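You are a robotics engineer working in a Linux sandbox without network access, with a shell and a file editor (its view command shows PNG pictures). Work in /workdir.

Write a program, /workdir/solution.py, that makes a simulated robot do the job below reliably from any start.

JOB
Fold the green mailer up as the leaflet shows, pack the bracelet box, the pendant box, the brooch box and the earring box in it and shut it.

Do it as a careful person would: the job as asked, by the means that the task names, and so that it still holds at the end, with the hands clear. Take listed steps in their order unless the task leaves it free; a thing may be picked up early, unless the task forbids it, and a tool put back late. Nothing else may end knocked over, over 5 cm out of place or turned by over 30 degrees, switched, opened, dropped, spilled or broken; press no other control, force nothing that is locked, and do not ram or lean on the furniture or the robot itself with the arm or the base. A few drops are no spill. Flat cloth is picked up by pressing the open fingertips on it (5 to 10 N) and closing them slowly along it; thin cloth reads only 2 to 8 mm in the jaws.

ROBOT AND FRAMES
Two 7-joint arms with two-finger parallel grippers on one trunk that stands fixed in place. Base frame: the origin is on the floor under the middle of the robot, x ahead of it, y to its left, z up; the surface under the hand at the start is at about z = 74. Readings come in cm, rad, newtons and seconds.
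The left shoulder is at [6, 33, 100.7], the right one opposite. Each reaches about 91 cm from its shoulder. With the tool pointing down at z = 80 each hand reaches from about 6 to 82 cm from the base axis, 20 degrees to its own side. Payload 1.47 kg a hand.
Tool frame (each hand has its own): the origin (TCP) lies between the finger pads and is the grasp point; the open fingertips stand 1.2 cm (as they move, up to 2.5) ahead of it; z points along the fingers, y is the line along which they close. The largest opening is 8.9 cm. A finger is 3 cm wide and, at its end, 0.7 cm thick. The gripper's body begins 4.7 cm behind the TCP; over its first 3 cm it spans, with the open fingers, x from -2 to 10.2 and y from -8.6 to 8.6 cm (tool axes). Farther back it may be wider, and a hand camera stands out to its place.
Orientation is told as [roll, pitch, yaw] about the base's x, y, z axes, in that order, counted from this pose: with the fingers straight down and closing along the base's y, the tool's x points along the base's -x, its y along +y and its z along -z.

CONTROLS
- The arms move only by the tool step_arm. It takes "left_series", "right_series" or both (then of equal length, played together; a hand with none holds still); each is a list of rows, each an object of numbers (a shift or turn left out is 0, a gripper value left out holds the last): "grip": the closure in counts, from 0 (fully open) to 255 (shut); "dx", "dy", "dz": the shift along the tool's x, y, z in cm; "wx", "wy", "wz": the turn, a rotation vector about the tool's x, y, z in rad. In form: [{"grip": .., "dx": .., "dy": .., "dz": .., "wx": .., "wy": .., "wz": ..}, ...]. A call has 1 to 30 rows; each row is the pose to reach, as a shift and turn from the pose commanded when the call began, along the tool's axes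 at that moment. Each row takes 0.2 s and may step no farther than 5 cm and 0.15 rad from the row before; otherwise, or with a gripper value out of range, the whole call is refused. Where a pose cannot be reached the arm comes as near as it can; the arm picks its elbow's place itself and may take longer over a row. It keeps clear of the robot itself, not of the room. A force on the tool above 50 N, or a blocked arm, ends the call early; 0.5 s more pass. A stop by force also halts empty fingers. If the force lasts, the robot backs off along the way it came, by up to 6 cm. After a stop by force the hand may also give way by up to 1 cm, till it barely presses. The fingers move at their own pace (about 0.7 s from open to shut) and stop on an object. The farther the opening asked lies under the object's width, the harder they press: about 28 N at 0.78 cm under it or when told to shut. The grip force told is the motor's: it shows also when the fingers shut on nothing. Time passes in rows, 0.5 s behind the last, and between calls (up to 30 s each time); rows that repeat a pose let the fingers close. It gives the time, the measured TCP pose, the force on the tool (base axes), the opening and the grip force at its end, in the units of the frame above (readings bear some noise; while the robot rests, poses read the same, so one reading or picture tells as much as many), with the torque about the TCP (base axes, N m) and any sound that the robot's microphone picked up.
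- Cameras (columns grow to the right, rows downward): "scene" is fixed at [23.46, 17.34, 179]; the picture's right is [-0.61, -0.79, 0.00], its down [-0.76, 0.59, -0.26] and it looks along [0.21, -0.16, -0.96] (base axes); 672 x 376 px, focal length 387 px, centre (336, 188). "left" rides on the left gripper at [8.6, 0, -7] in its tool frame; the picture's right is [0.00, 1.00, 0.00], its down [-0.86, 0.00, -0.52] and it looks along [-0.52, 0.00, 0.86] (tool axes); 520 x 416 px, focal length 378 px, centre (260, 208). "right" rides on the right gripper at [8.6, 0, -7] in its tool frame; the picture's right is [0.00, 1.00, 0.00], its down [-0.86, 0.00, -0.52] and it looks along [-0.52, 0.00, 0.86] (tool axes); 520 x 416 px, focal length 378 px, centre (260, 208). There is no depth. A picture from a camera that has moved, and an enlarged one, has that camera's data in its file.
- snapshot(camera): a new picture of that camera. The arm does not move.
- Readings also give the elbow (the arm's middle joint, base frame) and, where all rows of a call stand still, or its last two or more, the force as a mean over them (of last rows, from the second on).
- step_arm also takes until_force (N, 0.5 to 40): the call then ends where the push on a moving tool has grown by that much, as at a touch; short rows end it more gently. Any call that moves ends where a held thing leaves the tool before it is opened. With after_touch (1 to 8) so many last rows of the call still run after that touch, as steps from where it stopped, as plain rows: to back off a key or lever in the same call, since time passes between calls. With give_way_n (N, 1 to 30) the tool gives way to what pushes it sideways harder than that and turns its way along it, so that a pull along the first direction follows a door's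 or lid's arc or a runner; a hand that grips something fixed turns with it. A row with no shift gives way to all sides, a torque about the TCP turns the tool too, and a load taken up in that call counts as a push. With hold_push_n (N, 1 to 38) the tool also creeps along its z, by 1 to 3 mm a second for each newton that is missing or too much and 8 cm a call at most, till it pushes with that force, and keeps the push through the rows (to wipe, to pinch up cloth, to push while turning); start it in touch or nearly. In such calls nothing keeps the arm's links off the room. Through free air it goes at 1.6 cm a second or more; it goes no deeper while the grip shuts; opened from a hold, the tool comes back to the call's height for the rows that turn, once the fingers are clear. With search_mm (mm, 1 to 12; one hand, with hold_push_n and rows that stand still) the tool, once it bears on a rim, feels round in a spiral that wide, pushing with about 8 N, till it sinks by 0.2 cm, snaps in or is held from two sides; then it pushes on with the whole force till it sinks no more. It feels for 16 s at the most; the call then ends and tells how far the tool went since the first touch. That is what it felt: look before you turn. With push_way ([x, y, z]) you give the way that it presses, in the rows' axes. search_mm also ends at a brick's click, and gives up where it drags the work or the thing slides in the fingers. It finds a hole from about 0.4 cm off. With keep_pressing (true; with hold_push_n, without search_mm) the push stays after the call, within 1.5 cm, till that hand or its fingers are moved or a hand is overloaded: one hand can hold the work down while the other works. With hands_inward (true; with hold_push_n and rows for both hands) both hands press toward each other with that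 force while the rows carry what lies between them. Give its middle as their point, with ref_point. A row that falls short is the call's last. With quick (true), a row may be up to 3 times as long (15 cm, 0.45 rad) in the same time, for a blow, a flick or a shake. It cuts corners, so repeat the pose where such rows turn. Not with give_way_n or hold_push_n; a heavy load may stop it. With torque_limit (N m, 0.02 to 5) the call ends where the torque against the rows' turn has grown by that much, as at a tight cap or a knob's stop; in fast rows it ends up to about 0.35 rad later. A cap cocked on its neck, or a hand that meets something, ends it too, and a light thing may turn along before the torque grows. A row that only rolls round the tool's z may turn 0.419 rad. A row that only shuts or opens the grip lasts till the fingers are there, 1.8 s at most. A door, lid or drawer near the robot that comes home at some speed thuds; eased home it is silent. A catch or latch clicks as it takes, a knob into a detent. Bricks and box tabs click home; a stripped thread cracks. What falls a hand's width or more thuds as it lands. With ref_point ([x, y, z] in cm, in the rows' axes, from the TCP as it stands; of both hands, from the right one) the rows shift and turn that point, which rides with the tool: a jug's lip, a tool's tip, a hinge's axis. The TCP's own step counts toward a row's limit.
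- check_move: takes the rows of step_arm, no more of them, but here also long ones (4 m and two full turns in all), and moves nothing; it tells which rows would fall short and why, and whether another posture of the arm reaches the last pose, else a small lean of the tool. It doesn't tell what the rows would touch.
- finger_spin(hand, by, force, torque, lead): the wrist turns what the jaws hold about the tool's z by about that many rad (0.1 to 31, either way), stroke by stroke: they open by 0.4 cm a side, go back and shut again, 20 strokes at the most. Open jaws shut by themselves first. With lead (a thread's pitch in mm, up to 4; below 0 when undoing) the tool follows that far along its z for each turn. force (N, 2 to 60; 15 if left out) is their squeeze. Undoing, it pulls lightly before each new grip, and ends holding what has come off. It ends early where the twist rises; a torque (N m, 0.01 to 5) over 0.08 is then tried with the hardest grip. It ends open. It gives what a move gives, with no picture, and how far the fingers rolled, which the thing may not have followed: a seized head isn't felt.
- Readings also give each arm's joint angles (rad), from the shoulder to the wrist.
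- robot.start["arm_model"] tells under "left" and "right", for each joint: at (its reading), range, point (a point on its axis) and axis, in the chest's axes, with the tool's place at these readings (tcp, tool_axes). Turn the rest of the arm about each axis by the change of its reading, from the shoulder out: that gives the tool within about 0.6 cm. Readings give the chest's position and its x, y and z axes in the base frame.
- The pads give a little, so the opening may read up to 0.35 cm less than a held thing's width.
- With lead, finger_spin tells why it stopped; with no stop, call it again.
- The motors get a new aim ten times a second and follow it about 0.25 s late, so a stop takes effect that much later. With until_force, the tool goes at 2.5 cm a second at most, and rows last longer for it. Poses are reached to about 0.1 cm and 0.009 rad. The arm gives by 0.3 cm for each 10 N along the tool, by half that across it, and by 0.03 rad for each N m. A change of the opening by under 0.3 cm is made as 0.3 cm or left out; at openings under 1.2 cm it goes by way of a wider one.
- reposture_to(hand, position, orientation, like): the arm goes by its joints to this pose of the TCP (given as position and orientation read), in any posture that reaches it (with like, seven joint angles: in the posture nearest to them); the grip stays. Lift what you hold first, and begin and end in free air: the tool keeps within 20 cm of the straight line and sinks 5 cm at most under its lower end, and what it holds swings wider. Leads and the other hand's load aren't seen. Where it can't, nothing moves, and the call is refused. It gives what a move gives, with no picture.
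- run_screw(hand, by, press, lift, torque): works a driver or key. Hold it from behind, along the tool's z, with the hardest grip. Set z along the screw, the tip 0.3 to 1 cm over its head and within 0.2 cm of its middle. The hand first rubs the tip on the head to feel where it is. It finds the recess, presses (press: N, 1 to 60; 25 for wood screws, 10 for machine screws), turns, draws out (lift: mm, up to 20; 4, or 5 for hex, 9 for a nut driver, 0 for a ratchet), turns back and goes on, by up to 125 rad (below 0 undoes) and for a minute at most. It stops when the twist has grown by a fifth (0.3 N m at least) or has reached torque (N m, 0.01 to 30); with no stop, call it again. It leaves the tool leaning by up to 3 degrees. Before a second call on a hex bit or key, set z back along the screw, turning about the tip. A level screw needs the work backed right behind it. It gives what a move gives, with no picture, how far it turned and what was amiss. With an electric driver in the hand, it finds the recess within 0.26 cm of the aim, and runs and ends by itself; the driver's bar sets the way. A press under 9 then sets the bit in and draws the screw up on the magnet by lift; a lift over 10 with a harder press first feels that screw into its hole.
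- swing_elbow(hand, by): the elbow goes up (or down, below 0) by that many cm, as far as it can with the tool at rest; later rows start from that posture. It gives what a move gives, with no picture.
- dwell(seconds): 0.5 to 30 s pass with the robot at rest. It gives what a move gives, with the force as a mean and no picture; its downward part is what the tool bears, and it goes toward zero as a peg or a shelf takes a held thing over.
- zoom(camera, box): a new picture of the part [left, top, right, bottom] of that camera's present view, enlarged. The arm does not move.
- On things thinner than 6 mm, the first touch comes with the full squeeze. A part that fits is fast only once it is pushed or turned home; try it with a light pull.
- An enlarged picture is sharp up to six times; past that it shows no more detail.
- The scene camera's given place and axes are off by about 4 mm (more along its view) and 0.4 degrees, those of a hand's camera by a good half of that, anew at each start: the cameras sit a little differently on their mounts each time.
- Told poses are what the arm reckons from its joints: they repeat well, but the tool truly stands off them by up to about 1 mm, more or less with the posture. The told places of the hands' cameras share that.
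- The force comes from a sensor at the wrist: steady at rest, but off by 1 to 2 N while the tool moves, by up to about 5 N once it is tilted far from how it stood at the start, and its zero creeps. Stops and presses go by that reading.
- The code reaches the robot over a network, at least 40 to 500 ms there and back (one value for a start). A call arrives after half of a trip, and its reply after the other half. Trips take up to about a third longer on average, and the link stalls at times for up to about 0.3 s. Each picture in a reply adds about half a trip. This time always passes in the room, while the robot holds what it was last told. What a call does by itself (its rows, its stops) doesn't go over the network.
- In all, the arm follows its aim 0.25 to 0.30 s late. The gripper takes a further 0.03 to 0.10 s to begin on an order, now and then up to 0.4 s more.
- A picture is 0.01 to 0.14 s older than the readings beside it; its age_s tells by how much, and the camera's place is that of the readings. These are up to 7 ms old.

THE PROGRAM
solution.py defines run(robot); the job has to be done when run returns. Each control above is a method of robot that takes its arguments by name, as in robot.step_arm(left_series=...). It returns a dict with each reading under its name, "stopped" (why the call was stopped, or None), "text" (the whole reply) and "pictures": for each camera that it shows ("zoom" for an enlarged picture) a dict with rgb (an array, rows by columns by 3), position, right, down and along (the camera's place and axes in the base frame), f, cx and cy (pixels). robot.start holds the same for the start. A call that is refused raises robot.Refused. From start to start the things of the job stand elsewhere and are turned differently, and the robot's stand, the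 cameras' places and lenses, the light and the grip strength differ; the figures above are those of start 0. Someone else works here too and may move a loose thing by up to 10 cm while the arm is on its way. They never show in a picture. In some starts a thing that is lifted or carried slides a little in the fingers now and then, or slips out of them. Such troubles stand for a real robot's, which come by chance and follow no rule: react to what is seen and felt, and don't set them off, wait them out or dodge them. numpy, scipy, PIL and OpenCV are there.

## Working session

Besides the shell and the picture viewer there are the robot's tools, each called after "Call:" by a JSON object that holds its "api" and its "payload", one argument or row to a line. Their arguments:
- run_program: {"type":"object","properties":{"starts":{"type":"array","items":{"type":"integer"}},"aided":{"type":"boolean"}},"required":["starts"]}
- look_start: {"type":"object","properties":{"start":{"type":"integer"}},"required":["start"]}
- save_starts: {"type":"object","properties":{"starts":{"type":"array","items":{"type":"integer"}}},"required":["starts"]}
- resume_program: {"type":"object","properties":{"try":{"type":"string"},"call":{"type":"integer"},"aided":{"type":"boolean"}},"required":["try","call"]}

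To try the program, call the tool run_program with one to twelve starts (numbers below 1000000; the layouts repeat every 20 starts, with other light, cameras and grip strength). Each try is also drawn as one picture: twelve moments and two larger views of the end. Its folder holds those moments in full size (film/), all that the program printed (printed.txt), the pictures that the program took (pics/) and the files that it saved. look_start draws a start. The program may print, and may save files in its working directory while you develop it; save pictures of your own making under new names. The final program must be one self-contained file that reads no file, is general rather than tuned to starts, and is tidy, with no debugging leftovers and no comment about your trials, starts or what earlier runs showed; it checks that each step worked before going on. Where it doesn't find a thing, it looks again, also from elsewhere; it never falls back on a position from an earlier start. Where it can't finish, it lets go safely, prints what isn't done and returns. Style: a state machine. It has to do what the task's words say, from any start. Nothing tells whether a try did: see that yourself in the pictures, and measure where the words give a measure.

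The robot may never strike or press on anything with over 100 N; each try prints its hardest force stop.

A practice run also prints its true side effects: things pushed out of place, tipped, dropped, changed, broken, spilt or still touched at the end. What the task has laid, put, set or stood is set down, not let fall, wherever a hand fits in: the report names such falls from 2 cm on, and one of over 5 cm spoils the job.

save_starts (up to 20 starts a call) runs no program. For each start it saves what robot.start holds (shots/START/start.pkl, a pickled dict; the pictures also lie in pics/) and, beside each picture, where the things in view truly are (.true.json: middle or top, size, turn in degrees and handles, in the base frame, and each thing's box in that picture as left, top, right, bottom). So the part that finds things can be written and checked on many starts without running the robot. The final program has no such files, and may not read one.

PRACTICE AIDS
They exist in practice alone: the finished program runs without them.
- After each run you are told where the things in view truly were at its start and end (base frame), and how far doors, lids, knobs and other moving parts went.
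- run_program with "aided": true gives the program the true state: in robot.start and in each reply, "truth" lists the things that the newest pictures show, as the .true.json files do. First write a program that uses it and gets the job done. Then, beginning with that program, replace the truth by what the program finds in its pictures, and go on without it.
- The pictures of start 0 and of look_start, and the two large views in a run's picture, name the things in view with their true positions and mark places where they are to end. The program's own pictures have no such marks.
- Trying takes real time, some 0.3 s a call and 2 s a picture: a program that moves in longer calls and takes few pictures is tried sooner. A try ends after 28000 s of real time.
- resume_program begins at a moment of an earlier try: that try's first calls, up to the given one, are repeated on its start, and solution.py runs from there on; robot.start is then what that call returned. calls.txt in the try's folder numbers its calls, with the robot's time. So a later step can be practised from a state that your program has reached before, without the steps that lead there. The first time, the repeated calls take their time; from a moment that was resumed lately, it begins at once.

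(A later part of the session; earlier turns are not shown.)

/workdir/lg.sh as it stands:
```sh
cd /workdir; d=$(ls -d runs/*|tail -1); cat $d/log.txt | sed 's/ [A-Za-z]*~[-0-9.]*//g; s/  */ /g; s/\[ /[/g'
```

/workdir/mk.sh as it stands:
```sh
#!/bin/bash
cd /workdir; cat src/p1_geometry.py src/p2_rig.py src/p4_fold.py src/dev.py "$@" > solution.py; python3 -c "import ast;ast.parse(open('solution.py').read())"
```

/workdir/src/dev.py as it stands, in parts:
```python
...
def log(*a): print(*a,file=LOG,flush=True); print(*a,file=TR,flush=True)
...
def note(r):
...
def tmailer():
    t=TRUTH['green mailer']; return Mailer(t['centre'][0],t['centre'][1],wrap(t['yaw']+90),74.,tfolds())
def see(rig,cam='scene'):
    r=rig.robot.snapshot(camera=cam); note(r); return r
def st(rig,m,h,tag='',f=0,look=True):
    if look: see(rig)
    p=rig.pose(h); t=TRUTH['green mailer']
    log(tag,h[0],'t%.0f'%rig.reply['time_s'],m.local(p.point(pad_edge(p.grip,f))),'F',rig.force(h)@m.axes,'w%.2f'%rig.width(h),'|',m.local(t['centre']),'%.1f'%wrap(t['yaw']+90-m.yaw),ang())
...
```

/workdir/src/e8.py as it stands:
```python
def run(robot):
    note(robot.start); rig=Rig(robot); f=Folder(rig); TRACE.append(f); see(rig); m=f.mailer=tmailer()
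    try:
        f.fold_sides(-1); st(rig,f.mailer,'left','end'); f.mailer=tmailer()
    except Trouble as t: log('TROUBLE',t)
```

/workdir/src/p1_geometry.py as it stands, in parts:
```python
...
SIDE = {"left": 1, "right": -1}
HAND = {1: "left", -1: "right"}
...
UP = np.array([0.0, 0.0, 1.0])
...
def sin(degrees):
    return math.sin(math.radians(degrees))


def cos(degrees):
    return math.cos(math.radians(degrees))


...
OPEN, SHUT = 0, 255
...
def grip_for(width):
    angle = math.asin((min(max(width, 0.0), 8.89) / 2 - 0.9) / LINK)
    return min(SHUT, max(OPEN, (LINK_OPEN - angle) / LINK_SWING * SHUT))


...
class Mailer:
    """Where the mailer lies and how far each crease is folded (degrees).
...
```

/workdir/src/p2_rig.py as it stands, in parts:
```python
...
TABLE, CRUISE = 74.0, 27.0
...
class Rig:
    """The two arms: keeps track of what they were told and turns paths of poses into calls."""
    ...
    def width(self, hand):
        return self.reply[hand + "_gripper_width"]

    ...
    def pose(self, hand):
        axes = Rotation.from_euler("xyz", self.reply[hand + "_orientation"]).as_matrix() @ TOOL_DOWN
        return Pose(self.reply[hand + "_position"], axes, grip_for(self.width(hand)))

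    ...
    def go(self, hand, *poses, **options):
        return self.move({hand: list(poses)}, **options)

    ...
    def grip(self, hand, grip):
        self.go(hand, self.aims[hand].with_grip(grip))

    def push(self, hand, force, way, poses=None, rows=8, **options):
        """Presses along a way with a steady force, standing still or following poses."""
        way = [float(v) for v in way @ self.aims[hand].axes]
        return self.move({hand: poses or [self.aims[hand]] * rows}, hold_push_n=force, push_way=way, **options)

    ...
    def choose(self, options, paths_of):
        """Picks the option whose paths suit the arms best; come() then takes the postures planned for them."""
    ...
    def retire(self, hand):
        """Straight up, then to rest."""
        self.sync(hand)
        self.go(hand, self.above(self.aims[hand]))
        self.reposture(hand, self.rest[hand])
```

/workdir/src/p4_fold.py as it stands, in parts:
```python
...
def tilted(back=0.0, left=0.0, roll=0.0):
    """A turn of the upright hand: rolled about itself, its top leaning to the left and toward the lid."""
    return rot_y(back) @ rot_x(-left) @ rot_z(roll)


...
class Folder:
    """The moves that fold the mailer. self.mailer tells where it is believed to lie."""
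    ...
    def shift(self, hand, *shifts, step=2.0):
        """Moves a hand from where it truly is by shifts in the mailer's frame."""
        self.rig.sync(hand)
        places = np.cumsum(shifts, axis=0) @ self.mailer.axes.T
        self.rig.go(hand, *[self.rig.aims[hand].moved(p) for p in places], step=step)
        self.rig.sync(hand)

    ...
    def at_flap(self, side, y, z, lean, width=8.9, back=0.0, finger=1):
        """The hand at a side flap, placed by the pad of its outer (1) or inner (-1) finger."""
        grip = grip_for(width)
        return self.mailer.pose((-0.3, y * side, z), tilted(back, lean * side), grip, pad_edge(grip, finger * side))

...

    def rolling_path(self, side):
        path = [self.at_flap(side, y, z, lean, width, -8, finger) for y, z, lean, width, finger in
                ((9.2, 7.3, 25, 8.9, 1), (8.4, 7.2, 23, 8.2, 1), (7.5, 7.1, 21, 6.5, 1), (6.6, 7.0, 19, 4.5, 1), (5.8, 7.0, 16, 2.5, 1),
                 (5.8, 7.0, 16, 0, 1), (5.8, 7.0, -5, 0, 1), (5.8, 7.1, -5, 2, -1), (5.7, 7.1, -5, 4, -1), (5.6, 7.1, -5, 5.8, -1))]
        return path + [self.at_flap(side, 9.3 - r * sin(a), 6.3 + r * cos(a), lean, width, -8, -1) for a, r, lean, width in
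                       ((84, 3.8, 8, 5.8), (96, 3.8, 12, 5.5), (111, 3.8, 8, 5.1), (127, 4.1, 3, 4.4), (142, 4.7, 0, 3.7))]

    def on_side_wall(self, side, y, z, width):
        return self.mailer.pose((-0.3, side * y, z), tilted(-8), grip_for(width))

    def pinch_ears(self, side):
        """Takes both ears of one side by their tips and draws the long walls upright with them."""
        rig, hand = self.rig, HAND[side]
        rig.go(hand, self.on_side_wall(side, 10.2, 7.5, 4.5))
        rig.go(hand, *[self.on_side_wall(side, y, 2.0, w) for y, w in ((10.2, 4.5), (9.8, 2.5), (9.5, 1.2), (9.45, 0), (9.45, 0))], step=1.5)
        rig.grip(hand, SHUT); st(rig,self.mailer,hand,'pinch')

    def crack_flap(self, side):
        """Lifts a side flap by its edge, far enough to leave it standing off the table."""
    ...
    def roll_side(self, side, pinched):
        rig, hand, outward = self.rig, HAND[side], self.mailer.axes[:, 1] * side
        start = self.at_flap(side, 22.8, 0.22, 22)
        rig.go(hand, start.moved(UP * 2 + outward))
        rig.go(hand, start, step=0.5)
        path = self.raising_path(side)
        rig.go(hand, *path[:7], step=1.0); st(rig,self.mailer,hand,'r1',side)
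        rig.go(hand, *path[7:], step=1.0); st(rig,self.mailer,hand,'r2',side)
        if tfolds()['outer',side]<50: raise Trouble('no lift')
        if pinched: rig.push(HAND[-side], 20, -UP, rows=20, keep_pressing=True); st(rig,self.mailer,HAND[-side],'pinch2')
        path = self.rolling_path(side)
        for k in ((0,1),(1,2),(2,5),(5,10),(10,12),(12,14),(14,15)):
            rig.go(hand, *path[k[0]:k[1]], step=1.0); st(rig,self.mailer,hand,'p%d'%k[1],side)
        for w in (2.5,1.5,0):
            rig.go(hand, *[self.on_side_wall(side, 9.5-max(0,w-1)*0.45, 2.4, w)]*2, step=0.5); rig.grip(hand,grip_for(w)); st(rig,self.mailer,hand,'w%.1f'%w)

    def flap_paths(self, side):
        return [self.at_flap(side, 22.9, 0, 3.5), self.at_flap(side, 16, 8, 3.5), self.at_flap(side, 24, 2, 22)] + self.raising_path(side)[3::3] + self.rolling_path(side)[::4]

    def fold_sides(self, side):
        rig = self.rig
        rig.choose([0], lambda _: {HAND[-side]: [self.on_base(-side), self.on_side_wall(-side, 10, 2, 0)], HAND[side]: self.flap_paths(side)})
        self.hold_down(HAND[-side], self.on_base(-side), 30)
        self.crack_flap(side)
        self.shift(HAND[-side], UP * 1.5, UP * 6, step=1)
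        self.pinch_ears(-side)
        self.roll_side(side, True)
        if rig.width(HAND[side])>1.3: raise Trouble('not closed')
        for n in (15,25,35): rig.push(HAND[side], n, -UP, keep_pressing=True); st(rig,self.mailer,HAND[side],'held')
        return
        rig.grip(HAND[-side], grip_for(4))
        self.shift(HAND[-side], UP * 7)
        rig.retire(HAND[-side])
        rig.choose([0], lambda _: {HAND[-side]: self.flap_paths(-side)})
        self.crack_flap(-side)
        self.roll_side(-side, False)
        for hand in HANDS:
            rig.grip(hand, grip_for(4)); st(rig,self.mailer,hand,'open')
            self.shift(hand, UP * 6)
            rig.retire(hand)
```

```bash
cd /workdir && ./lg.sh
```

```text
 option 0 0.19
push r t279 [-0.29 -22.09 0.06] F [-0.53 -9.91 4.6 ] w8.93 | [0. 0. 0.1] 0.0 fr=79.2 ba=80.9 Lfe=76.6 Lbe=72.7 Rfe=76.7 Rbe=72.4
lift r t282 [-0.33 -16.68 7.59] F [-1.31 0.38 0. ] w8.90 | [0.1 0. 0.1] 0.0 fr=79.2 ba=80.9 Lfe=76.6 Lbe=72.7 Rfe=76.7 Rbe=72.4 Rt=1.8
off r t283 [-0.35 -22.11 7.58] F [-0.31 0.59 0.1 ] w8.90 | [0.1 0. 0.1] 0.0 fr=79.2 ba=80.9 Lfe=76.6 Lbe=72.7 Rfe=76.7 Rbe=72.4 Rt=1.8 Ri=5.5
pinch l t291 [-0.39 9.3 2.02] F [-0.21 0.3 1.9 ] w0.29 | [0.01 -0.3 0.1 ] -1.0 fr=79.6 ba=80.8 Lfe=88.7 Lbe=72.6 Rfe=76.6 Rbe=72.3 Rt=1.9 Ri=5.5
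r1 r t297 [-0.23 -17.12 5.19] F [-0.58 -0.91 -0.4 ] w8.90 | [0.2 -0.1 0.2] 0.0 fr=79.0 ba=80.8 Lfe=90.7 Lbe=72.6 Rfe=76.6 Rbe=72.3 Ro=24.9 Rt=15.2 Ri=20.2
r2 r t300 [-0.22 -10.05 7.42] F [-0.39 -0.71 0.7 ] w8.90 | [0.4 0.01 0.2 ] 1.0 fr=79.0 ba=76.1 Lfe=91.5 Lbe=72.6 Rfe=88.7 Rbe=88.5 Ro=86.6 Rt=6.8 Ri=9.6
pinch2 l t304 [-0.11 9.22 0.9 ] F [-1.53 7.47 19.1 ] w0.32 | [0.3 0.01 0.1 ] 1.0 fr=92.3 ba=76.1 Lfe=92.3 Lbe=72.6 Rfe=89.4 Rbe=88.7 Ro=87.3 Rt=6.7 Ri=9.6
p1 r t305 [-0.26 -9.5 7.28] F [-1.08 -6.62 2.7 ] w8.90 | [0.3 0.01 0.1 ] 1.0 fr=92.4 ba=76.1 Lfe=92.3 Lbe=72.6 Rfe=90.0 Rbe=90.8 Ro=90.5 Rt=14.8 Ri=10.8
p2 r t306 [-0.2 -8.67 7.26] F [-1.5 -5.93 4. ] w8.26 | [0.3 0.01 0.1 ] 1.0 fr=92.4 ba=76.1 Lfe=92.4 Lbe=72.6 Rfe=90.1 Rbe=93.4 Ro=90.5 Rt=42.7 Ri=15.3
p5 r t308 [-0.27 -5.66 7.06] F [-1.7 0.17 2. ] w2.18 | [0.3 0.01 0.1 ] 2.0 fr=92.4 ba=76.7 Lfe=92.5 Lbe=72.6 Rfe=90.1 Rbe=95.2 Ro=89.1 Rt=65.5 Ri=20.9
p10 r t310 [-0.35 -11.17 7.46] F [-0.1 0.2 1.5] w5.47 | [0.4 0.01 0.1 ] 2.0 fr=92.3 ba=77.2 Lfe=92.7 Lbe=72.6 Rfe=90.1 Rbe=87.7 Ro=83.6 Rt=72.8 Ri=19.3
p12 r t312 [-0.03 -10.76 4.81] F [-1.41 0.28 3.8 ] w5.25 | [0.4 -0.09 0.1 ] 2.0 fr=91.7 ba=77.3 Lfe=93.2 Lbe=72.6 Rfe=89.3 Rbe=88.3 Ro=85.1 Rt=68.9 Ri=35.7
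p14 r t313 [-0.16 -10.25 3.67] F [0.18 1.1 2.7 ] w4.06 | [0.4 -0.09 0.1 ] 2.0 fr=91.6 ba=77.3 Lfe=93.3 Lbe=72.6 Rfe=89.4 Rbe=88.8 Ro=87.4 Rt=58.9 Ri=73.3
p15 r t314 [-0.22 -10.18 2.66] F [-1.16 -2.22 4.7 ] w3.52 | [0.4 -0.09 0.1 ] 2.0 fr=91.6 ba=77.3 Lfe=93.5 Lbe=72.6 Rfe=89.5 Rbe=90.0 Ro=88.9 Rt=55.0 Ri=91.5
w2.5 r t316 [-0.23 -8.89 2.48] F [0.02 -1.4 5.8 ] w2.50 | [0.4 -0.09 0.1 ] 2.0 fr=91.6 ba=78.5 Lfe=93.4 Lbe=72.6 Rfe=89.5 Rbe=90.4 Ro=89.7 Rt=50.7 Ri=107.4
w1.5 r t318 [-0.27 -9.26 2.46] F [-0.92 0.88 4.8 ] w1.76 | [0.4 -0.09 0.1 ] 2.0 fr=91.6 ba=79.0 Lfe=93.3 Lbe=72.6 Rfe=89.5 Rbe=89.4 Ro=89.6 Rt=52.7 Ri=114.6
w0.0 r t320 [-0.27 -9.62 2.38] F [0.43 -1.99 5.4 ] w0.96 | [0.4 -0.09 0.1 ] 2.0 fr=91.6 ba=80.3 Lfe=93.2 Lbe=72.6 Rfe=89.9 Rbe=90.0 Ro=90.5 Rt=56.8 Ri=122.4
held r t322 [-0.27 -9.62 2.36] F [-3.32 -4.56 12.1 ] w0.96 | [0.4 -0.09 0.1 ] 2.0 fr=91.5 ba=80.8 Lfe=93.2 Lbe=72.6 Rfe=89.9 Rbe=90.0 Ro=90.4 Rt=58.4 Ri=121.0
held r t325 [-0.26 -9.61 2.28] F [-6.18 -6.71 21.8 ] w0.96 | [0.4 -0.09 0.1 ] 2.0 fr=91.5 ba=81.4 Lfe=93.2 Lbe=72.6 Rfe=89.9 Rbe=90.0 Ro=90.4 Rt=60.0 Ri=119.6
held r t327 [-0.07 -9.61 1.58] F [-5.95 -8.71 30.9 ] w0.96 | [0.4 -0.09 0.1 ] 2.0 fr=91.5 ba=81.4 Lfe=93.2 Lbe=72.6 Rfe=89.9 Rbe=90.0 Ro=90.4 Rt=61.2 Ri=118.4
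end l t327 [-0.08 9.08 0.95] F [-1.49 5.37 19.3 ] w0.32 | [0.4 -0.09 0.1 ] 2.0 fr=91.5 ba=81.4 Lfe=93.2 Lbe=72.6 Rfe=89.9 Rbe=89.9 Ro=90.4 Rt=61.3 Ri=118.4
```

```bash
cd /workdir && python3 - <<'E'
s=open('src/p4_fold.py').read()
s=s.replace("""((9.2, 7.3, 25, 8.9, 1), (8.4, 7.2, 23, 8.2, 1), (7.5, 7.1, 21, 6.5, 1),""","""((9.2, 7.3, 25, 8.9, 1), (8.1, 7.1, 20, 8.2, 1), (8.0, 7.1, 20, 6.5, 1),""")
s=s.replace("""            rig.go(hand, *path[k[0]:k[1]], step=1.0); st(rig,self.mailer,hand,'p%d'%k[1],side)
""","""            rig.go(hand, *path[k[0]:k[1]], step=1.0); st(rig,self.mailer,hand,'p%d'%k[1],side)
            if k[1]==2:
                for n in (12,18): rig.push(hand, n, -UP); st(rig,self.mailer,hand,'ridge',side)
""")
s=s.replace("""    def on_side_wall(self, side, y, z, width):
        return self.mailer.pose((-0.3, side * y, z), tilted(-8), grip_for(width))""","""    def on_side_wall(self, side, y, z, width, x=-0.3):
        return self.mailer.pose((x, side * y, z), tilted(-8), grip_for(width))""")
s=s.replace("""        rig.go(hand, self.on_side_wall(side, 10.2, 7.5, 4.5))
        rig.go(hand, *[self.on_side_wall(side, y, 2.0, w) for""","""        rig.go(hand, self.on_side_wall(side, 10.2, 7.5, 4.5, 0))
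        rig.go(hand, *[self.on_side_wall(side, y, 1.55, w, 0.25) for""")
s=s.replace("for w in (2.5,1.5,0):","for w in (2.5,1.5,1.1,0):")
s=s.replace("for n in (15,25,35):","for n in (15,30):")
open('src/p4_fold.py','w').write(s)
E
./mk.sh src/e8.py
```

```text
(no output)
```

Call:
{"api": "resume_program", "payload": {
  "try": "runs/035_start13",
  "call": 166,
  "aided": true
}}

```text
start 13: the program ran to its end; ended at 336 s after 63 calls; force stops 0; side effects: mailer is still touched; mailer left front ear is still touched; mailer left back ear is still touched; mailer right side is still touched; mailer right inner is still touched; mailer left side is still touched; picture: runs/045_start13/film.png
truly, at the start (base frame, cm): green mailer middle [43.3, -3.0, 74.1], turned -85.0 degrees; bracelet box middle [55.6, 29.5, 74.8], turned 41.0 degrees; green mailer inside top [43.7, -3.0, 74.3], turned -85.0 degrees; pendant box middle [77.2, -25.9, 74.8], turned 49.0 degrees; brooch box middle [50.8, -37.5, 74.8], turned -171.0 degrees; earring box middle [34.5, 28.8, 74.8], turned -2.0 degrees; green mailer left inner wall middle [41.5, 16.2, 74.1], turned to 0.0 degrees (shut 90.0, open 0.0); green mailer left wall top middle [41.8, 13.0, 74.1], turned to 0.0 degrees (shut 90.0, open 0.0); green mailer right wall top middle [44.8, -19.0, 74.1], turned to 0.0 degrees (shut 90.0, open 0.0); green mailer right outer wall middle [44.5, -15.7, 74.1], turned to -0.0 degrees (shut 90.0, open 0.0); green mailer right inner wall middle [45.1, -22.2, 74.1], turned to 0.0 degrees (shut 90.0, open 0.0); green mailer left back ear middle [50.6, 9.7, 74.1], turned to 0.0 degrees (shut 90.0, open 0.0); green mailer right front ear middle [36.0,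 -15.7, 74.1], turned to -0.0 degrees (shut 90.0, open 0.0); green mailer left outer wall middle [42.1, 9.7, 74.1], turned to -0.0 degrees (shut 90.0, open 0.0); green mailer right back ear middle [52.9, -14.1, 74.1], turned to 0.0 degrees (shut 90.0, open 0.0); green mailer left lid wing middle [59.3, 9.4, 74.1], turned to 0.0 degrees (shut 90.0, open 0.0)
truly, at the end (base frame, cm): green mailer middle [40.4, -1.4, 74.1], turned -91.0 degrees; bracelet box middle [55.6, 29.5, 74.8], turned 41.0 degrees; green mailer inside top [40.8, -1.4, 74.3], turned -91.0 degrees; pendant box middle [77.2, -25.9, 74.8], turned 49.0 degrees; brooch box middle [50.8, -37.5, 74.8], turned -171.0 degrees; earring box middle [34.5, 28.8, 74.8], turned -2.0 degrees; green mailer right inner wall middle [40.2, -10.6, 77.3], turned to 106.5 degrees (shut 90.0, open 0.0); green mailer right outer wall middle [40.2, -11.3, 77.1], turned to 90.3 degrees (shut 90.0, open 0.0); green mailer right wall top middle [40.2, -10.9, 80.1], turned to 73.7 degrees (shut 90.0, open 0.0); green mailer right front ear middle [37.1, -10.9, 76.9], turned to 89.8 degrees (shut 90.0, open 0.0); green mailer left front ear middle [37.5, 8.0, 76.9], turned to 91.5 degrees (shut 90.0, open 0.0); green mailer left back ear middle [43.7, 7.9, 76.9], turned to 91.3 degrees (shut 90.0, open 0.0); green mailer left outer wall middle [40.6, 11.4, 74.2], turned to 0.2 degrees (shut 90.0, open 0.0); green mailer left wall top middle [40.7, 14.6, 74.2], turned to -0.0 degrees (shut 90.0, open 0.0); green mailer right lid wing middle [45.7, -12.4, 85.6], turned to -1.5 degrees (shut 90.0, open 0.0); green mailer left inner wall middle [40.8, 17.9, 74.2], turned to -0.0 degrees (shut 90.0, open 0.0)
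truly, parts that move: green mailer left inner wall turns from 90 (shut) to 0 (open) degrees: 0 at the start, 0 to 0 on the way, -0 at the end; green mailer left wall top turns from 90 (shut) to 0 (open) degrees: 0 at the start, 0 to 0 on the way, -0 at the end; green mailer right wall top turns from 90 (shut) to 0 (open) degrees: 0 at the start, -0.1 to 88.2 on the way, 73.7 at the end; green mailer right outer wall turns from 90 (shut) to 0 (open) degrees: -0 at the start, -0 to 90.5 on the way, 90.3 at the end; green mailer right inner wall turns from 90 (shut) to 0 (open) degrees: 0 at the start, 0 to 110.6 on the way, 106.5 at the end; green mailer left back ear turns from 90 (shut) to 0 (open) degrees: 0 at the start, 0 to 91.3 on the way, 91.3 at the end; green mailer right front ear turns from 90 (shut) to 0 (open) degrees: -0 at the start, -0 to 90.3 on the way, 89.8 at the end; green mailer left outer wall turns from 90 (shut) to 0 (open) degrees: -0 at the start, -0 to 0.6 on the way, 0.2 at the end
```

```bash
cd /workdir && ./lg.sh
```

```text
 option 0 0.19
push r t279 [-0.29 -22.09 0.06] F [-0.53 -9.91 4.6 ] w8.93 | [0. 0. 0.1] 0.0 fr=79.2 ba=80.9 Lfe=76.6 Lbe=72.7 Rfe=76.7 Rbe=72.4
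lift r t282 [-0.33 -16.68 7.59] F [-1.31 0.38 0. ] w8.90 | [0.1 0. 0.1] 0.0 fr=79.2 ba=80.9 Lfe=76.6 Lbe=72.7 Rfe=76.7 Rbe=72.4 Rt=1.8
off r t283 [-0.35 -22.11 7.58] F [-0.31 0.59 0.1 ] w8.90 | [0.1 0. 0.1] 0.0 fr=79.2 ba=80.9 Lfe=76.6 Lbe=72.7 Rfe=76.7 Rbe=72.4 Rt=1.8 Ri=5.5
pinch l t290 [0.26 9.33 1.63] F [-0.3 -0.01 1.7 ] w0.32 | [0.2 -0.2 0.2] 0.0 fr=77.9 ba=79.0 Lfe=88.9 Lbe=88.9 Rfe=76.6 Rbe=72.3 Rt=2.0 Ri=5.5
r1 r t296 [-0.23 -17.1 5.19] F [-0.19 -0.6 0.1 ] w8.90 | [0.1 0. 0.2] 0.0 fr=77.9 ba=79.6 Lfe=90.9 Lbe=90.8 Rfe=76.6 Rbe=72.3 Ro=24.7 Rt=15.2 Ri=20.2
r2 r t299 [-0.2 -10. 7.42] F [-0.79 -0.51 1.4 ] w8.90 | [0.1 0. 0.1] 0.0 fr=77.9 ba=79.6 Lfe=91.1 Lbe=91.0 Rfe=88.7 Rbe=88.8 Ro=87.0 Rt=7.0 Ri=9.7
pinch2 l t304 [0.29 9.36 0.44] F [-6.43 7.19 22.4 ] w0.32 | [0.1 0. 0.2] 0.0 fr=91.1 ba=91.7 Lfe=91.4 Lbe=91.3 Rfe=89.4 Rbe=89.4 Rw=-3.9 Ro=87.0 Rt=6.6 Ri=9.5
p1 r t304 [-0.26 -9.48 7.29] F [-1.18 -6.92 3. ] w8.93 | [0.1 0. 0.1] 0.0 fr=91.1 ba=91.7 Lfe=91.4 Lbe=91.3 Rfe=90.1 Rbe=90.1 Rw=-5.3 Ro=90.5 Rt=11.9 Ri=10.1
p2 r t306 [-0.18 -8.59 7.2 ] F [-1.35 -8.82 5.9 ] w8.29 | [0.1 0. 0.1] 0.0 fr=91.1 ba=91.7 li=-2.7 Lfe=91.4 Lbe=91.3 Rfe=90.3 Rbe=90.6 Rw=-4.1 Ro=90.5 Rt=44.6 Ri=15.2
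ridge r t308 [-0.15 -8.42 6.71] F [-1.27 -7.22 10.6 ] w8.29 | [0.1 0. 0.1] 0.0 fr=91.1 ba=91.7 li=-2.5 Lfe=91.4 Lbe=91.3 Rfe=90.1 Rbe=90.1 Rw=-2.7 Ro=90.5 Rt=65.4 Ri=15.6
ridge r t310 [-0.15 -8.17 4.72] F [0.35 -2.99 4.6 ] w8.32 | [0.1 0. 0.1] 0.0 fr=90.9 ba=91.7 li=-2.2 Lfe=91.4 Lbe=91.3 Rfe=89.8 Rbe=89.8 Ro=90.3 Rt=66.5 Ri=20.5
p5 r t312 [-0.48 -5.64 6.96] F [-0.82 1.29 2. ] w2.24 | [0.1 0. 0.1] 0.0 fr=91.1 ba=91.7 li=-1.7 Lfe=91.4 Lbe=91.3 Rfe=89.4 Rw=-2.3 Ro=88.5 Rt=65.5 Ri=18.4
p10 r t315 [-0.47 -11.22 7.29] F [-0.31 0.69 0.9 ] w5.50 | [0.1 0. 0.1] 0.0 fr=91.1 ba=91.7 li=-1.7 Lfe=91.5 Lbe=91.3 Rfe=88.9 Rbe=89.0 Ro=78.1 Rt=80.8 Ri=18.0
p12 r t316 [-0.19 -10.65 4.57] F [-1.09 -0.42 3. ] w5.12 | [0.1 0. 0.1] 0.0 fr=91.1 ba=91.7 li=-1.7 Lfe=91.5 Lbe=91.3 Rfe=89.1 Rbe=89.2 Ro=81.3 Rt=87.9 Ri=21.2
p14 r t317 [-0.35 -10.21 3.43] F [-0.4 -0.21 3.6 ] w4.00 | [0.1 0. 0.1] 0.0 fr=91.1 ba=91.7 li=-1.7 Lfe=91.5 Lbe=91.3 Rfe=89.3 Rbe=89.3 Ro=85.9 Rt=75.1 Ri=59.7
p15 r t319 [-0.4 -10.08 2.37] F [-0.87 -1.82 2.5 ] w3.49 | [0.1 0. 0.1] 0.0 fr=91.1 ba=91.1 Lfe=91.5 Lbe=91.3 Rfe=89.4 Rbe=89.4 Ro=88.2 Rt=77.8 Ri=70.8
w2.5 r t321 [-0.39 -8.92 2.2 ] F [-0.27 -2. 2.7 ] w2.18 | [0.1 0. 0.1] 0.0 fr=91.1 ba=91.1 Lfe=91.5 Lbe=91.3 Rfe=89.5 Rbe=89.5 Ro=89.2 Rt=79.9 Ri=84.0
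w1.5 r t322 [-0.43 -9.23 2.18] F [0.07 1.9 0.3 ] w1.60 | [0.1 0. 0.2] 0.0 fr=91.1 ba=91.1 Lfe=91.5 Lbe=91.3 Rfe=89.5 Rbe=89.5 Ro=89.3 Rt=74.4 Ri=97.0
w1.1 r t324 [-0.42 -9.56 2.2 ] F [0.23 -1.9 0.2 ] w0.96 | [0.2 0. 0.2] 0.0 fr=91.1 ba=91.1 Lfe=91.5 Lbe=91.3 Rfe=89.6 Rbe=89.6 Ro=90.0 Rt=69.4 Ri=110.6
w0.0 r t331 [-0.42 -9.56 2.2 ] F [0.04 -2.1 0.3 ] w0.96 | [0.2 0. 0.2] 0.0 fr=91.1 ba=91.1 Lfe=91.5 Lbe=91.3 Rfe=89.6 Rbe=89.6 Ro=90.0 Rt=69.5 Ri=110.6
held r t333 [-0.32 -9.55 1.93] F [-4.2 -5.97 14.7 ] w0.93 | [0.2 0. 0.1] 0.0 fr=91.1 ba=91.1 Lfe=91.5 Lbe=91.3 Rfe=89.8 Rbe=89.8 Ro=90.3 Rt=70.2 Ri=109.8
held r t336 [-0.26 -9.55 1.68] F [-7.24 -9.03 28.7 ] w0.93 | [0.2 0. 0.1] 0.0 fr=91.1 ba=91.1 Lfe=91.5 Lbe=91.3 Rfe=89.8 Rbe=89.8 Ro=90.3 Rt=73.4 Ri=106.8
end l t336 [0.38 9.31 0.43] F [-2.49 5.16 18.6 ] w0.32 | [0.2 0. 0.1] 0.0 fr=91.1 ba=91.1 Lfe=91.5 Lbe=91.3 Rfe=89.8 Rbe=89.8 Ro=90.3 Rt=73.6 Ri=106.6
```

```bash
cd /workdir && tail -4 runs/045_start13/calls.txt | cut -c1-200 && tr ' ' '\n' < runs/045_start13/texts.txt | grep -E '^[a-zA-Z_]+[:,.;]?$' | sort | uniq -c | sort -n | awk '{printf "%s(%s) ",$2,$1}' | cut -c1-1500; cat > src/e9.py <<'E'
def run(robot):
    note(robot.start); rig=Rig(robot); f=Folder(rig); TRACE.append(f); see(rig); m=f.mailer=tmailer()
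    try:
        rig.aims['right'].grip=SHUT; rig.aims['left'].grip=SHUT
        robot.snapshot(camera='left')['pictures']['left']['rgb']
        for w in (1.5,2.5,4,6):
            rig.grip('right',grip_for(w)); st(rig,m,'right','w')
    except Trouble as t: log('TROUBLE',t)
E
./mk.sh src/e9.py
```

```text
226 333.3 s snapshot
227 335.6 s step_arm
228 335.6 s snapshot
229 335.8 s snapshot
right_still(2) left(8) left_mean(12) right_mean(12) force:(24) left_still(28) right(29) pressing(30) with:(30) a(37) about(37) allow(37) joints(37) of:(37) the(37) turn(37) z(37) axes:(39) left_elbow:(39) left_ft_force:(39) left_grip_force:(39) left_gripper_width:(39) left_joint(39) left_orientation:(39) left_position:(39) left_torque:(39) position:(39) right_elbow:(39) right_ft_force:(39) right_grip_force:(39) right_gripper_width:(39) right_joint(39) right_orientation:(39) right_position:(39) right_torque:(39) time_s:(39) angles:(78) chest(78) 
```

Call:
{"api": "resume_program", "payload": {
  "try": "runs/045_start13",
  "call": 228,
  "aided": true
}}

```text
start 13: the program ran to its end; ended at 340 s after 10 calls; force stops 0; side effects: mailer is still touched; mailer left front ear is still touched; mailer left back ear is still touched; mailer left side is still touched; picture: runs/046_start13/film.png
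truly, at the start (base frame, cm): green mailer middle [43.3, -3.0, 74.1], turned -85.0 degrees; bracelet box middle [55.6, 29.5, 74.8], turned 41.0 degrees; green mailer inside top [43.7, -3.0, 74.3], turned -85.0 degrees; pendant box middle [77.2, -25.9, 74.8], turned 49.0 degrees; brooch box middle [50.8, -37.5, 74.8], turned -171.0 degrees; earring box middle [34.5, 28.8, 74.8], turned -2.0 degrees; green mailer left inner wall middle [41.5, 16.2, 74.1], turned to 0.0 degrees (shut 90.0, open 0.0); green mailer left wall top middle [41.8, 13.0, 74.1], turned to 0.0 degrees (shut 90.0, open 0.0); green mailer right wall top middle [44.8, -19.0, 74.1], turned to 0.0 degrees (shut 90.0, open 0.0); green mailer right outer wall middle [44.5, -15.7, 74.1], turned to -0.0 degrees (shut 90.0, open 0.0); green mailer right inner wall middle [45.1, -22.2, 74.1], turned to 0.0 degrees (shut 90.0, open 0.0); green mailer left back ear middle [50.6, 9.7, 74.1], turned to 0.0 degrees (shut 90.0, open 0.0); green mailer right front ear middle [36.0, -15.7, 74.1], turned to -0.0 degrees (shut 90.0, open 0.0); green mailer left outer wall middle [42.1, 9.7, 74.1], turned to -0.0 degrees (shut 90.0, open 0.0); green mailer right back ear middle [52.9, -14.1, 74.1], turned to 0.0 degrees (shut 90.0, open 0.0); green mailer left lid wing middle [59.3, 9.4, 74.1], turned to 0.0 degrees (shut 90.0, open 0.0)
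truly, at the end (base frame, cm): green mailer middle [40.4, -1.4, 74.2], turned -91.0 degrees; bracelet box middle [55.6, 29.5, 74.8], turned 41.0 degrees; green mailer inside top [40.8, -1.5, 74.3], turned -91.0 degrees; pendant box middle [77.2, -25.9, 74.8], turned 49.0 degrees; brooch box middle [50.8, -37.5, 74.8], turned -171.0 degrees; earring box middle [34.5, 28.8, 74.8], turned -2.0 degrees; green mailer right inner wall middle [40.2, -10.6, 77.3], turned to 105.1 degrees (shut 90.0, open 0.0); green mailer right outer wall middle [40.2, -11.3, 77.1], turned to 89.8 degrees (shut 90.0, open 0.0); green mailer right front ear middle [37.1, -10.9, 76.9], turned to 89.5 degrees (shut 90.0, open 0.0); green mailer left front ear middle [37.5, 8.0, 76.9], turned to 91.5 degrees (shut 90.0, open 0.0); green mailer right wall top middle [40.2, -11.0, 80.2], turned to 74.0 degrees (shut 90.0, open 0.0); green mailer left back ear middle [43.7, 7.9, 76.9], turned to 91.3 degrees (shut 90.0, open 0.0); green mailer left outer wall middle [40.6, 11.3, 74.2], turned to 0.2 degrees (shut 90.0, open 0.0); green mailer left wall top middle [40.7, 14.6, 74.2], turned to -0.0 degrees (shut 90.0, open 0.0); green mailer left inner wall middle [40.8, 17.9, 74.2], turned to -0.0 degrees (shut 90.0, open 0.0); green mailer front wall middle [34.8, -1.3, 77.1], turned to 91.0 degrees (shut 90.0, open 0.0)
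truly, parts that move: green mailer left inner wall turns from 90 (shut) to 0 (open) degrees: 0 at the start, 0 to 0 on the way, -0 at the end; green mailer left wall top turns from 90 (shut) to 0 (open) degrees: 0 at the start, 0 to 0 on the way, -0 at the end; green mailer right wall top turns from 90 (shut) to 0 (open) degrees: 0 at the start, -0.1 to 88.2 on the way, 74 at the end; green mailer right outer wall turns from 90 (shut) to 0 (open) degrees: -0 at the start, -0 to 90.5 on the way, 89.8 at the end; green mailer right inner wall turns from 90 (shut) to 0 (open) degrees: 0 at the start, 0 to 110.6 on the way, 105.1 at the end; green mailer left back ear turns from 90 (shut) to 0 (open) degrees: 0 at the start, 0 to 91.3 on the way, 91.3 at the end; green mailer right front ear turns from 90 (shut) to 0 (open) degrees: -0 at the start, -0 to 90.3 on the way, 89.5 at the end; green mailer left outer wall turns from 90 (shut) to 0 (open) degrees: -0 at the start, -0 to 0.6 on the way, 0.2 at the end
```

```bash
cd /workdir && ./lg.sh; ls runs/046*/pics; cat runs/046*/pics/*left*.true.json 2>/dev/null | head -c 1500
```

```text
w r t337 [-0.6 -9.5 0.79] F [-0.81 0.39 0. ] w1.25 | [0. 0. 0.2] 0.0 fr=91.1 ba=91.1 Lfe=91.5 Lbe=91.3 Rfe=89.5 Rbe=89.5 Ro=89.8 Rt=74.0 Ri=105.1
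w r t338 [-0.58 -9.44 0.82] F [-0.71 0.39 0.2 ] w2.24 | [0. 0. 0.2] 0.0 fr=91.1 ba=91.1 Lfe=91.5 Lbe=91.3 Rfe=89.5 Rbe=89.5 Ro=89.8 Rt=74.0 Ri=105.1
w r t339 [-0.62 -9.44 0.9 ] F [-0.7 0.19 0.2 ] w3.65 | [0. 0. 0.2] 0.0 fr=91.1 ba=91.1 Lfe=91.5 Lbe=91.3 Rfe=89.5 Rbe=89.5 Ro=89.8 Rt=74.0 Ri=105.1
w r t340 [-0.68 -9.44 1.17] F [-0.71 0.29 0.2 ] w5.63 | [0. 0. 0.2] 0.0 fr=91.1 ba=91.1 Lfe=91.5 Lbe=91.3 Rfe=89.5 Rbe=89.5 Ro=89.8 Rt=74.0 Ri=105.1
271_scene.json
271_scene.png
272_scene.json
272_scene.png
273_left.json
273_left.png
275_scene.json
275_scene.png
277_scene.json
277_scene.png
279_scene.json
279_scene.png
281_scene.json
281_scene.png
```

View /workdir/runs/046_start13/pics/273_left.png

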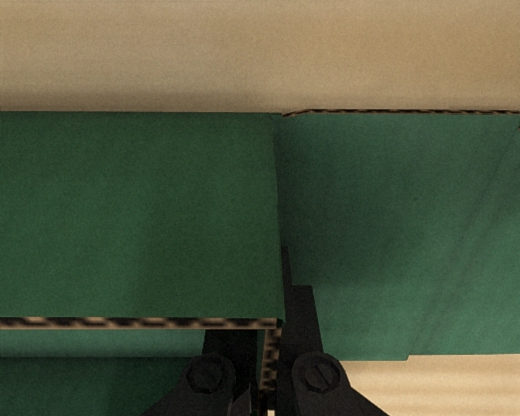

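```bash
cd /workdir && cat > src/e9.py <<'E'
def run(robot):
    note(robot.start); rig=Rig(robot); f=Folder(rig); TRACE.append(f); see(rig); m=f.mailer=tmailer()
    try:
        rig.aims['right'].grip=SHUT; rig.aims['left'].grip=SHUT
        rig.grip('right',grip_for(3)); st(rig,m,'right','w')
        rig.go('right',f.on_side_wall(-1,9.5,7.5,3),step=1.5)
        rig.go('right',f.on_side_wall(-1,9.5,7.2,0),f.on_side_wall(-1,9.5,7.2,0))
        for n in (8,14,20,28,36):
            rig.push('right',n,-UP); st(rig,m,'right','ridge')
        f.shift('right',UP*2); st(rig,m,'right','off')
        rig.go('right',m.pose((-1,-5,9),tilted(-8,-20,-70),OPEN)); 
        robot.snapshot(camera='right')['pictures']['right']['rgb']
    except Trouble as t: log('TROUBLE',t)
E
sed -i 's/        rig.go(.right.,m.pose((-1,-5,9).*//' src/e9.py; ./mk.sh src/e9.py
```

```text
(no output)
```

Call:
{"api": "resume_program", "payload": {
  "try": "runs/045_start13",
  "call": 228,
  "aided": true
}}

```text
start 13: the program ran to its end; ended at 351 s after 15 calls; force stops 1, the hardest at 50 N; side effects: mailer is still touched; mailer left front ear is still touched; mailer left back ear is still touched; mailer left side is still touched; mailer right roll is still touched; picture: runs/047_start13/film.png
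truly, at the start (base frame, cm): green mailer middle [43.3, -3.0, 74.1], turned -85.0 degrees; bracelet box middle [55.6, 29.5, 74.8], turned 41.0 degrees; green mailer inside top [43.7, -3.0, 74.3], turned -85.0 degrees; pendant box middle [77.2, -25.9, 74.8], turned 49.0 degrees; brooch box middle [50.8, -37.5, 74.8], turned -171.0 degrees; earring box middle [34.5, 28.8, 74.8], turned -2.0 degrees; green mailer left inner wall middle [41.5, 16.2, 74.1], turned to 0.0 degrees (shut 90.0, open 0.0); green mailer left wall top middle [41.8, 13.0, 74.1], turned to 0.0 degrees (shut 90.0, open 0.0); green mailer right wall top middle [44.8, -19.0, 74.1], turned to 0.0 degrees (shut 90.0, open 0.0); green mailer right outer wall middle [44.5, -15.7, 74.1], turned to -0.0 degrees (shut 90.0, open 0.0); green mailer right inner wall middle [45.1, -22.2, 74.1], turned to 0.0 degrees (shut 90.0, open 0.0); green mailer left back ear middle [50.6, 9.7, 74.1], turned to 0.0 degrees (shut 90.0, open 0.0); green mailer right front ear middle [36.0, -15.7, 74.1], turned to -0.0 degrees (shut 90.0, open 0.0); green mailer left outer wall middle [42.1, 9.7, 74.1], turned to -0.0 degrees (shut 90.0, open 0.0); green mailer right back ear middle [52.9, -14.1, 74.1], turned to 0.0 degrees (shut 90.0, open 0.0); green mailer left lid wing middle [59.3, 9.4, 74.1], turned to 0.0 degrees (shut 90.0, open 0.0)
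truly, at the end (base frame, cm): green mailer middle [40.2, -1.6, 74.1], turned -91.0 degrees; bracelet box middle [55.6, 29.5, 74.8], turned 41.0 degrees; green mailer inside top [40.6, -1.6, 74.3], turned -91.0 degrees; pendant box middle [77.2, -25.9, 74.8], turned 49.0 degrees; brooch box middle [50.8, -37.5, 74.8], turned -171.0 degrees; earring box middle [34.5, 28.8, 74.8], turned -2.0 degrees; green mailer right wall top middle [40.0, -11.1, 80.0], turned to 93.5 degrees (shut 90.0, open 0.0); green mailer left front ear middle [37.3, 7.9, 76.9], turned to 91.2 degrees (shut 90.0, open 0.0); green mailer left back ear middle [43.6, 7.7, 76.9], turned to 91.0 degrees (shut 90.0, open 0.0); green mailer left outer wall middle [40.5, 11.2, 74.2], turned to 0.1 degrees (shut 90.0, open 0.0); green mailer right inner wall middle [40.0, -10.8, 77.1], turned to 85.8 degrees (shut 90.0, open 0.0); green mailer right outer wall middle [40.0, -11.5, 77.1], turned to 89.6 degrees (shut 90.0, open 0.0); green mailer right front ear middle [36.9, -11.1, 76.9], turned to 89.5 degrees (shut 90.0, open 0.0); green mailer left wall top middle [40.6, 14.5, 74.2], turned to 0.0 degrees (shut 90.0, open 0.0); green mailer right lid wing middle [45.6, -12.6, 85.6], turned to -1.5 degrees (shut 90.0, open 0.0); green mailer left inner wall middle [40.7, 17.7, 74.2], turned to -0.0 degrees (shut 90.0, open 0.0)
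truly, parts that move: green mailer left inner wall turns from 90 (shut) to 0 (open) degrees: 0 at the start, 0 to 0 on the way, -0 at the end; green mailer left wall top turns from 90 (shut) to 0 (open) degrees: 0 at the start, 0 to 0 on the way, 0 at the end; green mailer right wall top turns from 90 (shut) to 0 (open) degrees: 0 at the start, 0 to 94.1 on the way, 93.5 at the end; green mailer right outer wall turns from 90 (shut) to 0 (open) degrees: -0 at the start, -0 to 90.4 on the way, 89.6 at the end; green mailer right inner wall turns from 90 (shut) to 0 (open) degrees: 0 at the start, 0 to 106.8 on the way, 85.8 at the end; green mailer left back ear turns from 90 (shut) to 0 (open) degrees: 0 at the start, 0 to 91.3 on the way, 91 at the end; green mailer right front ear turns from 90 (shut) to 0 (open) degrees: -0 at the start, -0 to 90 on the way, 89.5 at the end; green mailer left outer wall turns from 90 (shut) to 0 (open) degrees: -0 at the start, -0 to 0.2 on the way, 0.1 at the end
```

```bash
cd /workdir && ./lg.sh; ls runs/047*/pics | grep right
```

```text
w r t337 [-0.61 -9.5 0.82] F [-0.91 0.48 0. ] w2.72 | [0. 0. 0.2] 0.0 fr=91.1 ba=91.1 Lfe=91.5 Lbe=91.3 Rfe=89.5 Ro=89.8 Rt=73.8 Ri=105.2
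 SOUND ['heard: click, click'] []
ridge r t341 [-0.32 -9.33 6.43] F [-2.63 1.55 7.8 ] w0.00 | [0. -0.1 0.1] 0.0 fr=91.1 ba=91.1 Lfe=91.4 Lbe=91.3 Rfe=89.5 Ro=89.6 Rt=80.7 Ri=98.5
ridge r t344 [-0.34 -9.23 6.42] F [-5.7 0.1 13.5] w0.00 | [0. -0.1 0.1] 0.0 fr=91.1 ba=91.1 Lfe=91.4 Lbe=91.3 Rfe=89.8 Ro=90.3 Rt=81.3 Ri=98.5
ridge r t346 [-0.28 -9.19 6.35] F [-7.6 -0.03 19.9 ] w0.00 | [0. -0.1 0.1] 0.0 fr=91.1 ba=91.1 Lfe=91.4 Lbe=91.3 Rfe=90.0 Ro=90.4 Rt=88.2 Ri=92.3
ridge r t348 [-0.26 -9.15 6.26] F [-11.73 -4.21 29. ] w0.00 | [0. -0.1 0.1] 0.0 fr=91.1 ba=91.1 Lfe=91.4 Lbe=91.3 Rfe=90.0 Ro=90.4 Rt=94.1 Ri=86.3
 STOP step_arm stopped in row 5 (right hand): the held thing left the tool; the commanded pose is now the measured one
 STOP step_arm stopped in row 3 (right hand): the force on the tool passed its limit at 50 N (the readings are from after the
TROUBLE stopped in row 3 (right hand): the force on the tool passed its limit at 50 N (the readings are from after the stop)
```

```bash
cd /workdir
python3 - <<'E'
s=open('src/p4_fold.py').read()
a=s.index("    def rolling_path(self"); b=s.index("    def on_side_wall")
s=s[:a]+'''    def rolling_path(self, side):
        path = [self.at_flap(side, y, z, lean, width, -8, finger) for y, z, lean, width, finger in
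                ((9.2, 7.3, 25, 8.9, 1), (8.3, 7.2, 23, 8.2, 1), (7.4, 7.0, 21, 6.5, 1), (6.6, 6.8, 19, 4.5, 1), (5.8, 6.9, 16, 2.5, 1),
                 (5.8, 6.9, 16, 0, 1), (5.6, 6.9, -5, 0, 1), (5.5, 7.0, -5, 2, -1), (5.5, 7.0, -5, 4, -1), (5.5, 7.0, -5, 6, -1))]
        return path + [self.at_flap(side, 9.3 - r * sin(a), 6.3 + r * cos(a), lean, width, -8, -1) for a, r, lean, width in
                       ((84, 3.8, 15, 6.0), (86, 3.8, 15, 4.7), (96, 3.8, 12, 4.6), (111, 3.8, 8, 4.4), (127, 4.1, 3, 4.1), (142, 4.7, 0, 3.7))]

'''+s[b:]
a=s.index("        path = self.rolling_path(side)\n"); b=s.index("    def flap_paths")
s=s[:a]+'''        path = self.rolling_path(side)
        for k in ((0,2),(2,5),(5,10),(10,12),(12,13),(13,14),(14,16)):
            rig.go(hand, *path[k[0]:k[1]], step=1.0); st(rig,self.mailer,hand,'p%d'%k[1],side)
        self.clamp_wall(side); st(rig,self.mailer,hand,'clamp')
        rig.push(hand, 33, -UP, rows=10); st(rig,self.mailer,hand,'slid')

    def clamp_wall(self, side):
        rig, hand = self.rig, HAND[side]
        rig.go(hand, *[self.on_side_wall(side, y, 2.6, w) for y, w in ((8.85, 2.5), (9.3, 1.6), (9.5, 0), (9.5, 0))], step=0.5)
        rig.grip(hand, SHUT)

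    def press_ridge(self, side):
        rig, hand = self.rig, HAND[side]
        self.shift(hand, UP * 0.1)
        rig.grip(hand, grip_for(3)); st(rig,self.mailer,hand,'open')
        rig.go(hand, self.on_side_wall(side, 9.5, 7.6, 3), self.on_side_wall(side, 9.5, 7.6, 0), self.on_side_wall(side, 9.5, 7.1, 0), step=1.5)
        rig.push(hand, 18, -UP); st(rig,self.mailer,hand,'ridge')
        self.shift(hand, UP * 1.5)

'''+s[b:]
a=s.index("        if rig.width(HAND[side])>1.3")
s=s[:a]+'''        self.press_ridge(side)
        rig.grip(HAND[-side], grip_for(4))
        self.shift(HAND[-side], UP * 7)
        rig.retire(HAND[-side])
        hand = HAND[side]
        rig.go(hand, self.on_side_wall(side, 9.5, 7.6, 4), self.on_side_wall(side, 9.5, 2.6, 4), self.on_side_wall(side, 9.5, 2.6, 0), step=1.5)
        rig.grip(hand, SHUT); st(rig,self.mailer,hand,'clamp')
        self.mailer = Mailer(44, 12 * side, 0, TABLE)
        rig.go(hand, self.on_side_wall(side, 9.5, 2.6, 0), step=1.5); st(rig,self.mailer,hand,'drawn')
        rig.push(hand, 20, -UP, keep_pressing=True); st(rig,self.mailer,hand,'held')
        rig.choose([0], lambda _: {HAND[-side]: self.flap_paths(-side)})
        self.crack_flap(-side)
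        self.roll_side(-side, False)
        self.press_ridge(-side)
        rig.retire(HAND[-side])
        rig.grip(hand, grip_for(4)); st(rig,self.mailer,hand,'open')
        self.shift(hand, UP * 6)
        rig.retire(hand)
'''
open('src/p4_fold.py','w').write(s)
E
./mk.sh src/e8.py
```

```text
(no output)
```

Call:
{"api": "resume_program", "payload": {
  "try": "runs/035_start13",
  "call": 166,
  "aided": true
}}

```text
start 13: the program ran to its end; ended at 377 s after 81 calls; force stops 0; side effects: mailer right inner is still touched; picture: runs/048_start13/film.png
truly, at the start (base frame, cm): green mailer middle [43.3, -3.0, 74.1], turned -85.0 degrees; bracelet box middle [55.6, 29.5, 74.8], turned 41.0 degrees; green mailer inside top [43.7, -3.0, 74.3], turned -85.0 degrees; pendant box middle [77.2, -25.9, 74.8], turned 49.0 degrees; brooch box middle [50.8, -37.5, 74.8], turned -171.0 degrees; earring box middle [34.5, 28.8, 74.8], turned -2.0 degrees; green mailer left inner wall middle [41.5, 16.2, 74.1], turned to 0.0 degrees (shut 90.0, open 0.0); green mailer left wall top middle [41.8, 13.0, 74.1], turned to 0.0 degrees (shut 90.0, open 0.0); green mailer right wall top middle [44.8, -19.0, 74.1], turned to 0.0 degrees (shut 90.0, open 0.0); green mailer right outer wall middle [44.5, -15.7, 74.1], turned to -0.0 degrees (shut 90.0, open 0.0); green mailer right inner wall middle [45.1, -22.2, 74.1], turned to 0.0 degrees (shut 90.0, open 0.0); green mailer left back ear middle [50.6, 9.7, 74.1], turned to 0.0 degrees (shut 90.0, open 0.0); green mailer right front ear middle [36.0, -15.7, 74.1], turned to -0.0 degrees (shut 90.0, open 0.0); green mailer left outer wall middle [42.1, 9.7, 74.1], turned to -0.0 degrees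 (shut 90.0, open 0.0); green mailer right back ear middle [52.9, -14.1, 74.1], turned to 0.0 degrees (shut 90.0, open 0.0); green mailer left lid wing middle [59.3, 9.4, 74.1], turned to 0.0 degrees (shut 90.0, open 0.0)
truly, at the end (base frame, cm): green mailer middle [44.0, -4.7, 74.2], turned -90.0 degrees; bracelet box middle [55.6, 29.5, 74.8], turned 41.0 degrees; pendant box middle [77.2, -25.9, 74.8], turned 49.0 degrees; brooch box middle [50.8, -37.5, 74.8], turned -171.0 degrees; earring box middle [34.1, 30.5, 74.8], turned 25.0 degrees; green mailer right inner wall middle [44.0, -21.1, 77.0], turned to 90.1 degrees (shut 90.0, open 0.0); green mailer right wall top middle [44.0, -20.8, 74.1], turned to -0.3 degrees (shut 90.0, open 0.0); green mailer right outer wall middle [44.0, -17.5, 74.1], turned to -0.0 degrees (shut 90.0, open 0.0); green mailer right front ear middle [39.9, -15.4, 77.3], turned to 59.5 degrees (shut 90.0, open 0.0); green mailer right back ear middle [48.0, -15.5, 77.3], turned to 57.8 degrees (shut 90.0, open 0.0); green mailer lid middle [51.6, -4.7, 85.4], turned to -0.9 degrees (shut 90.0, open 0.0); green mailer front wall middle [37.8, -4.7, 77.0], turned to 79.0 degrees (shut 90.0, open 0.0); green mailer back wall middle [50.2, -4.7, 77.1], turned to 80.8 degrees (shut 90.0, open 0.0); green mailer right lid wing middle [51.6, -15.6, 85.5], turned to -1.5 degrees (shut 90.0, open 0.0); green mailer tuck flap middle [52.9, -4.7, 93.3], turned to 1.1 degrees (shut 90.0, open 0.0); green mailer left front ear middle [40.3, 5.4, 77.4], turned to 76.6 degrees (shut 90.0, open 0.0)
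truly, parts that move: green mailer left inner wall turns from 90 (shut) to 0 (open) degrees: 0 at the start, 0 to 0.4 on the way, 0.3 at the end; green mailer left wall top turns from 90 (shut) to 0 (open) degrees: 0 at the start, 0 to 0.4 on the way, 0 at the end; green mailer right wall top turns from 90 (shut) to 0 (open) degrees: 0 at the start, -0.4 to 98.3 on the way, -0.3 at the end; green mailer right outer wall turns from 90 (shut) to 0 (open) degrees: -0 at the start, -0.1 to 90.5 on the way, -0 at the end; green mailer right inner wall turns from 90 (shut) to 0 (open) degrees: 0 at the start, 0 to 109.8 on the way, 90.1 at the end; green mailer left back ear turns from 90 (shut) to 0 (open) degrees: 0 at the start, 0 to 91.4 on the way, 85.3 at the end; green mailer right front ear turns from 90 (shut) to 0 (open) degrees: -0 at the start, -0 to 90.2 on the way, 59.5 at the end; green mailer left outer wall turns from 90 (shut) to 0 (open) degrees: -0 at the start, -0.1 to 0.6 on the way, -0 at the end
```

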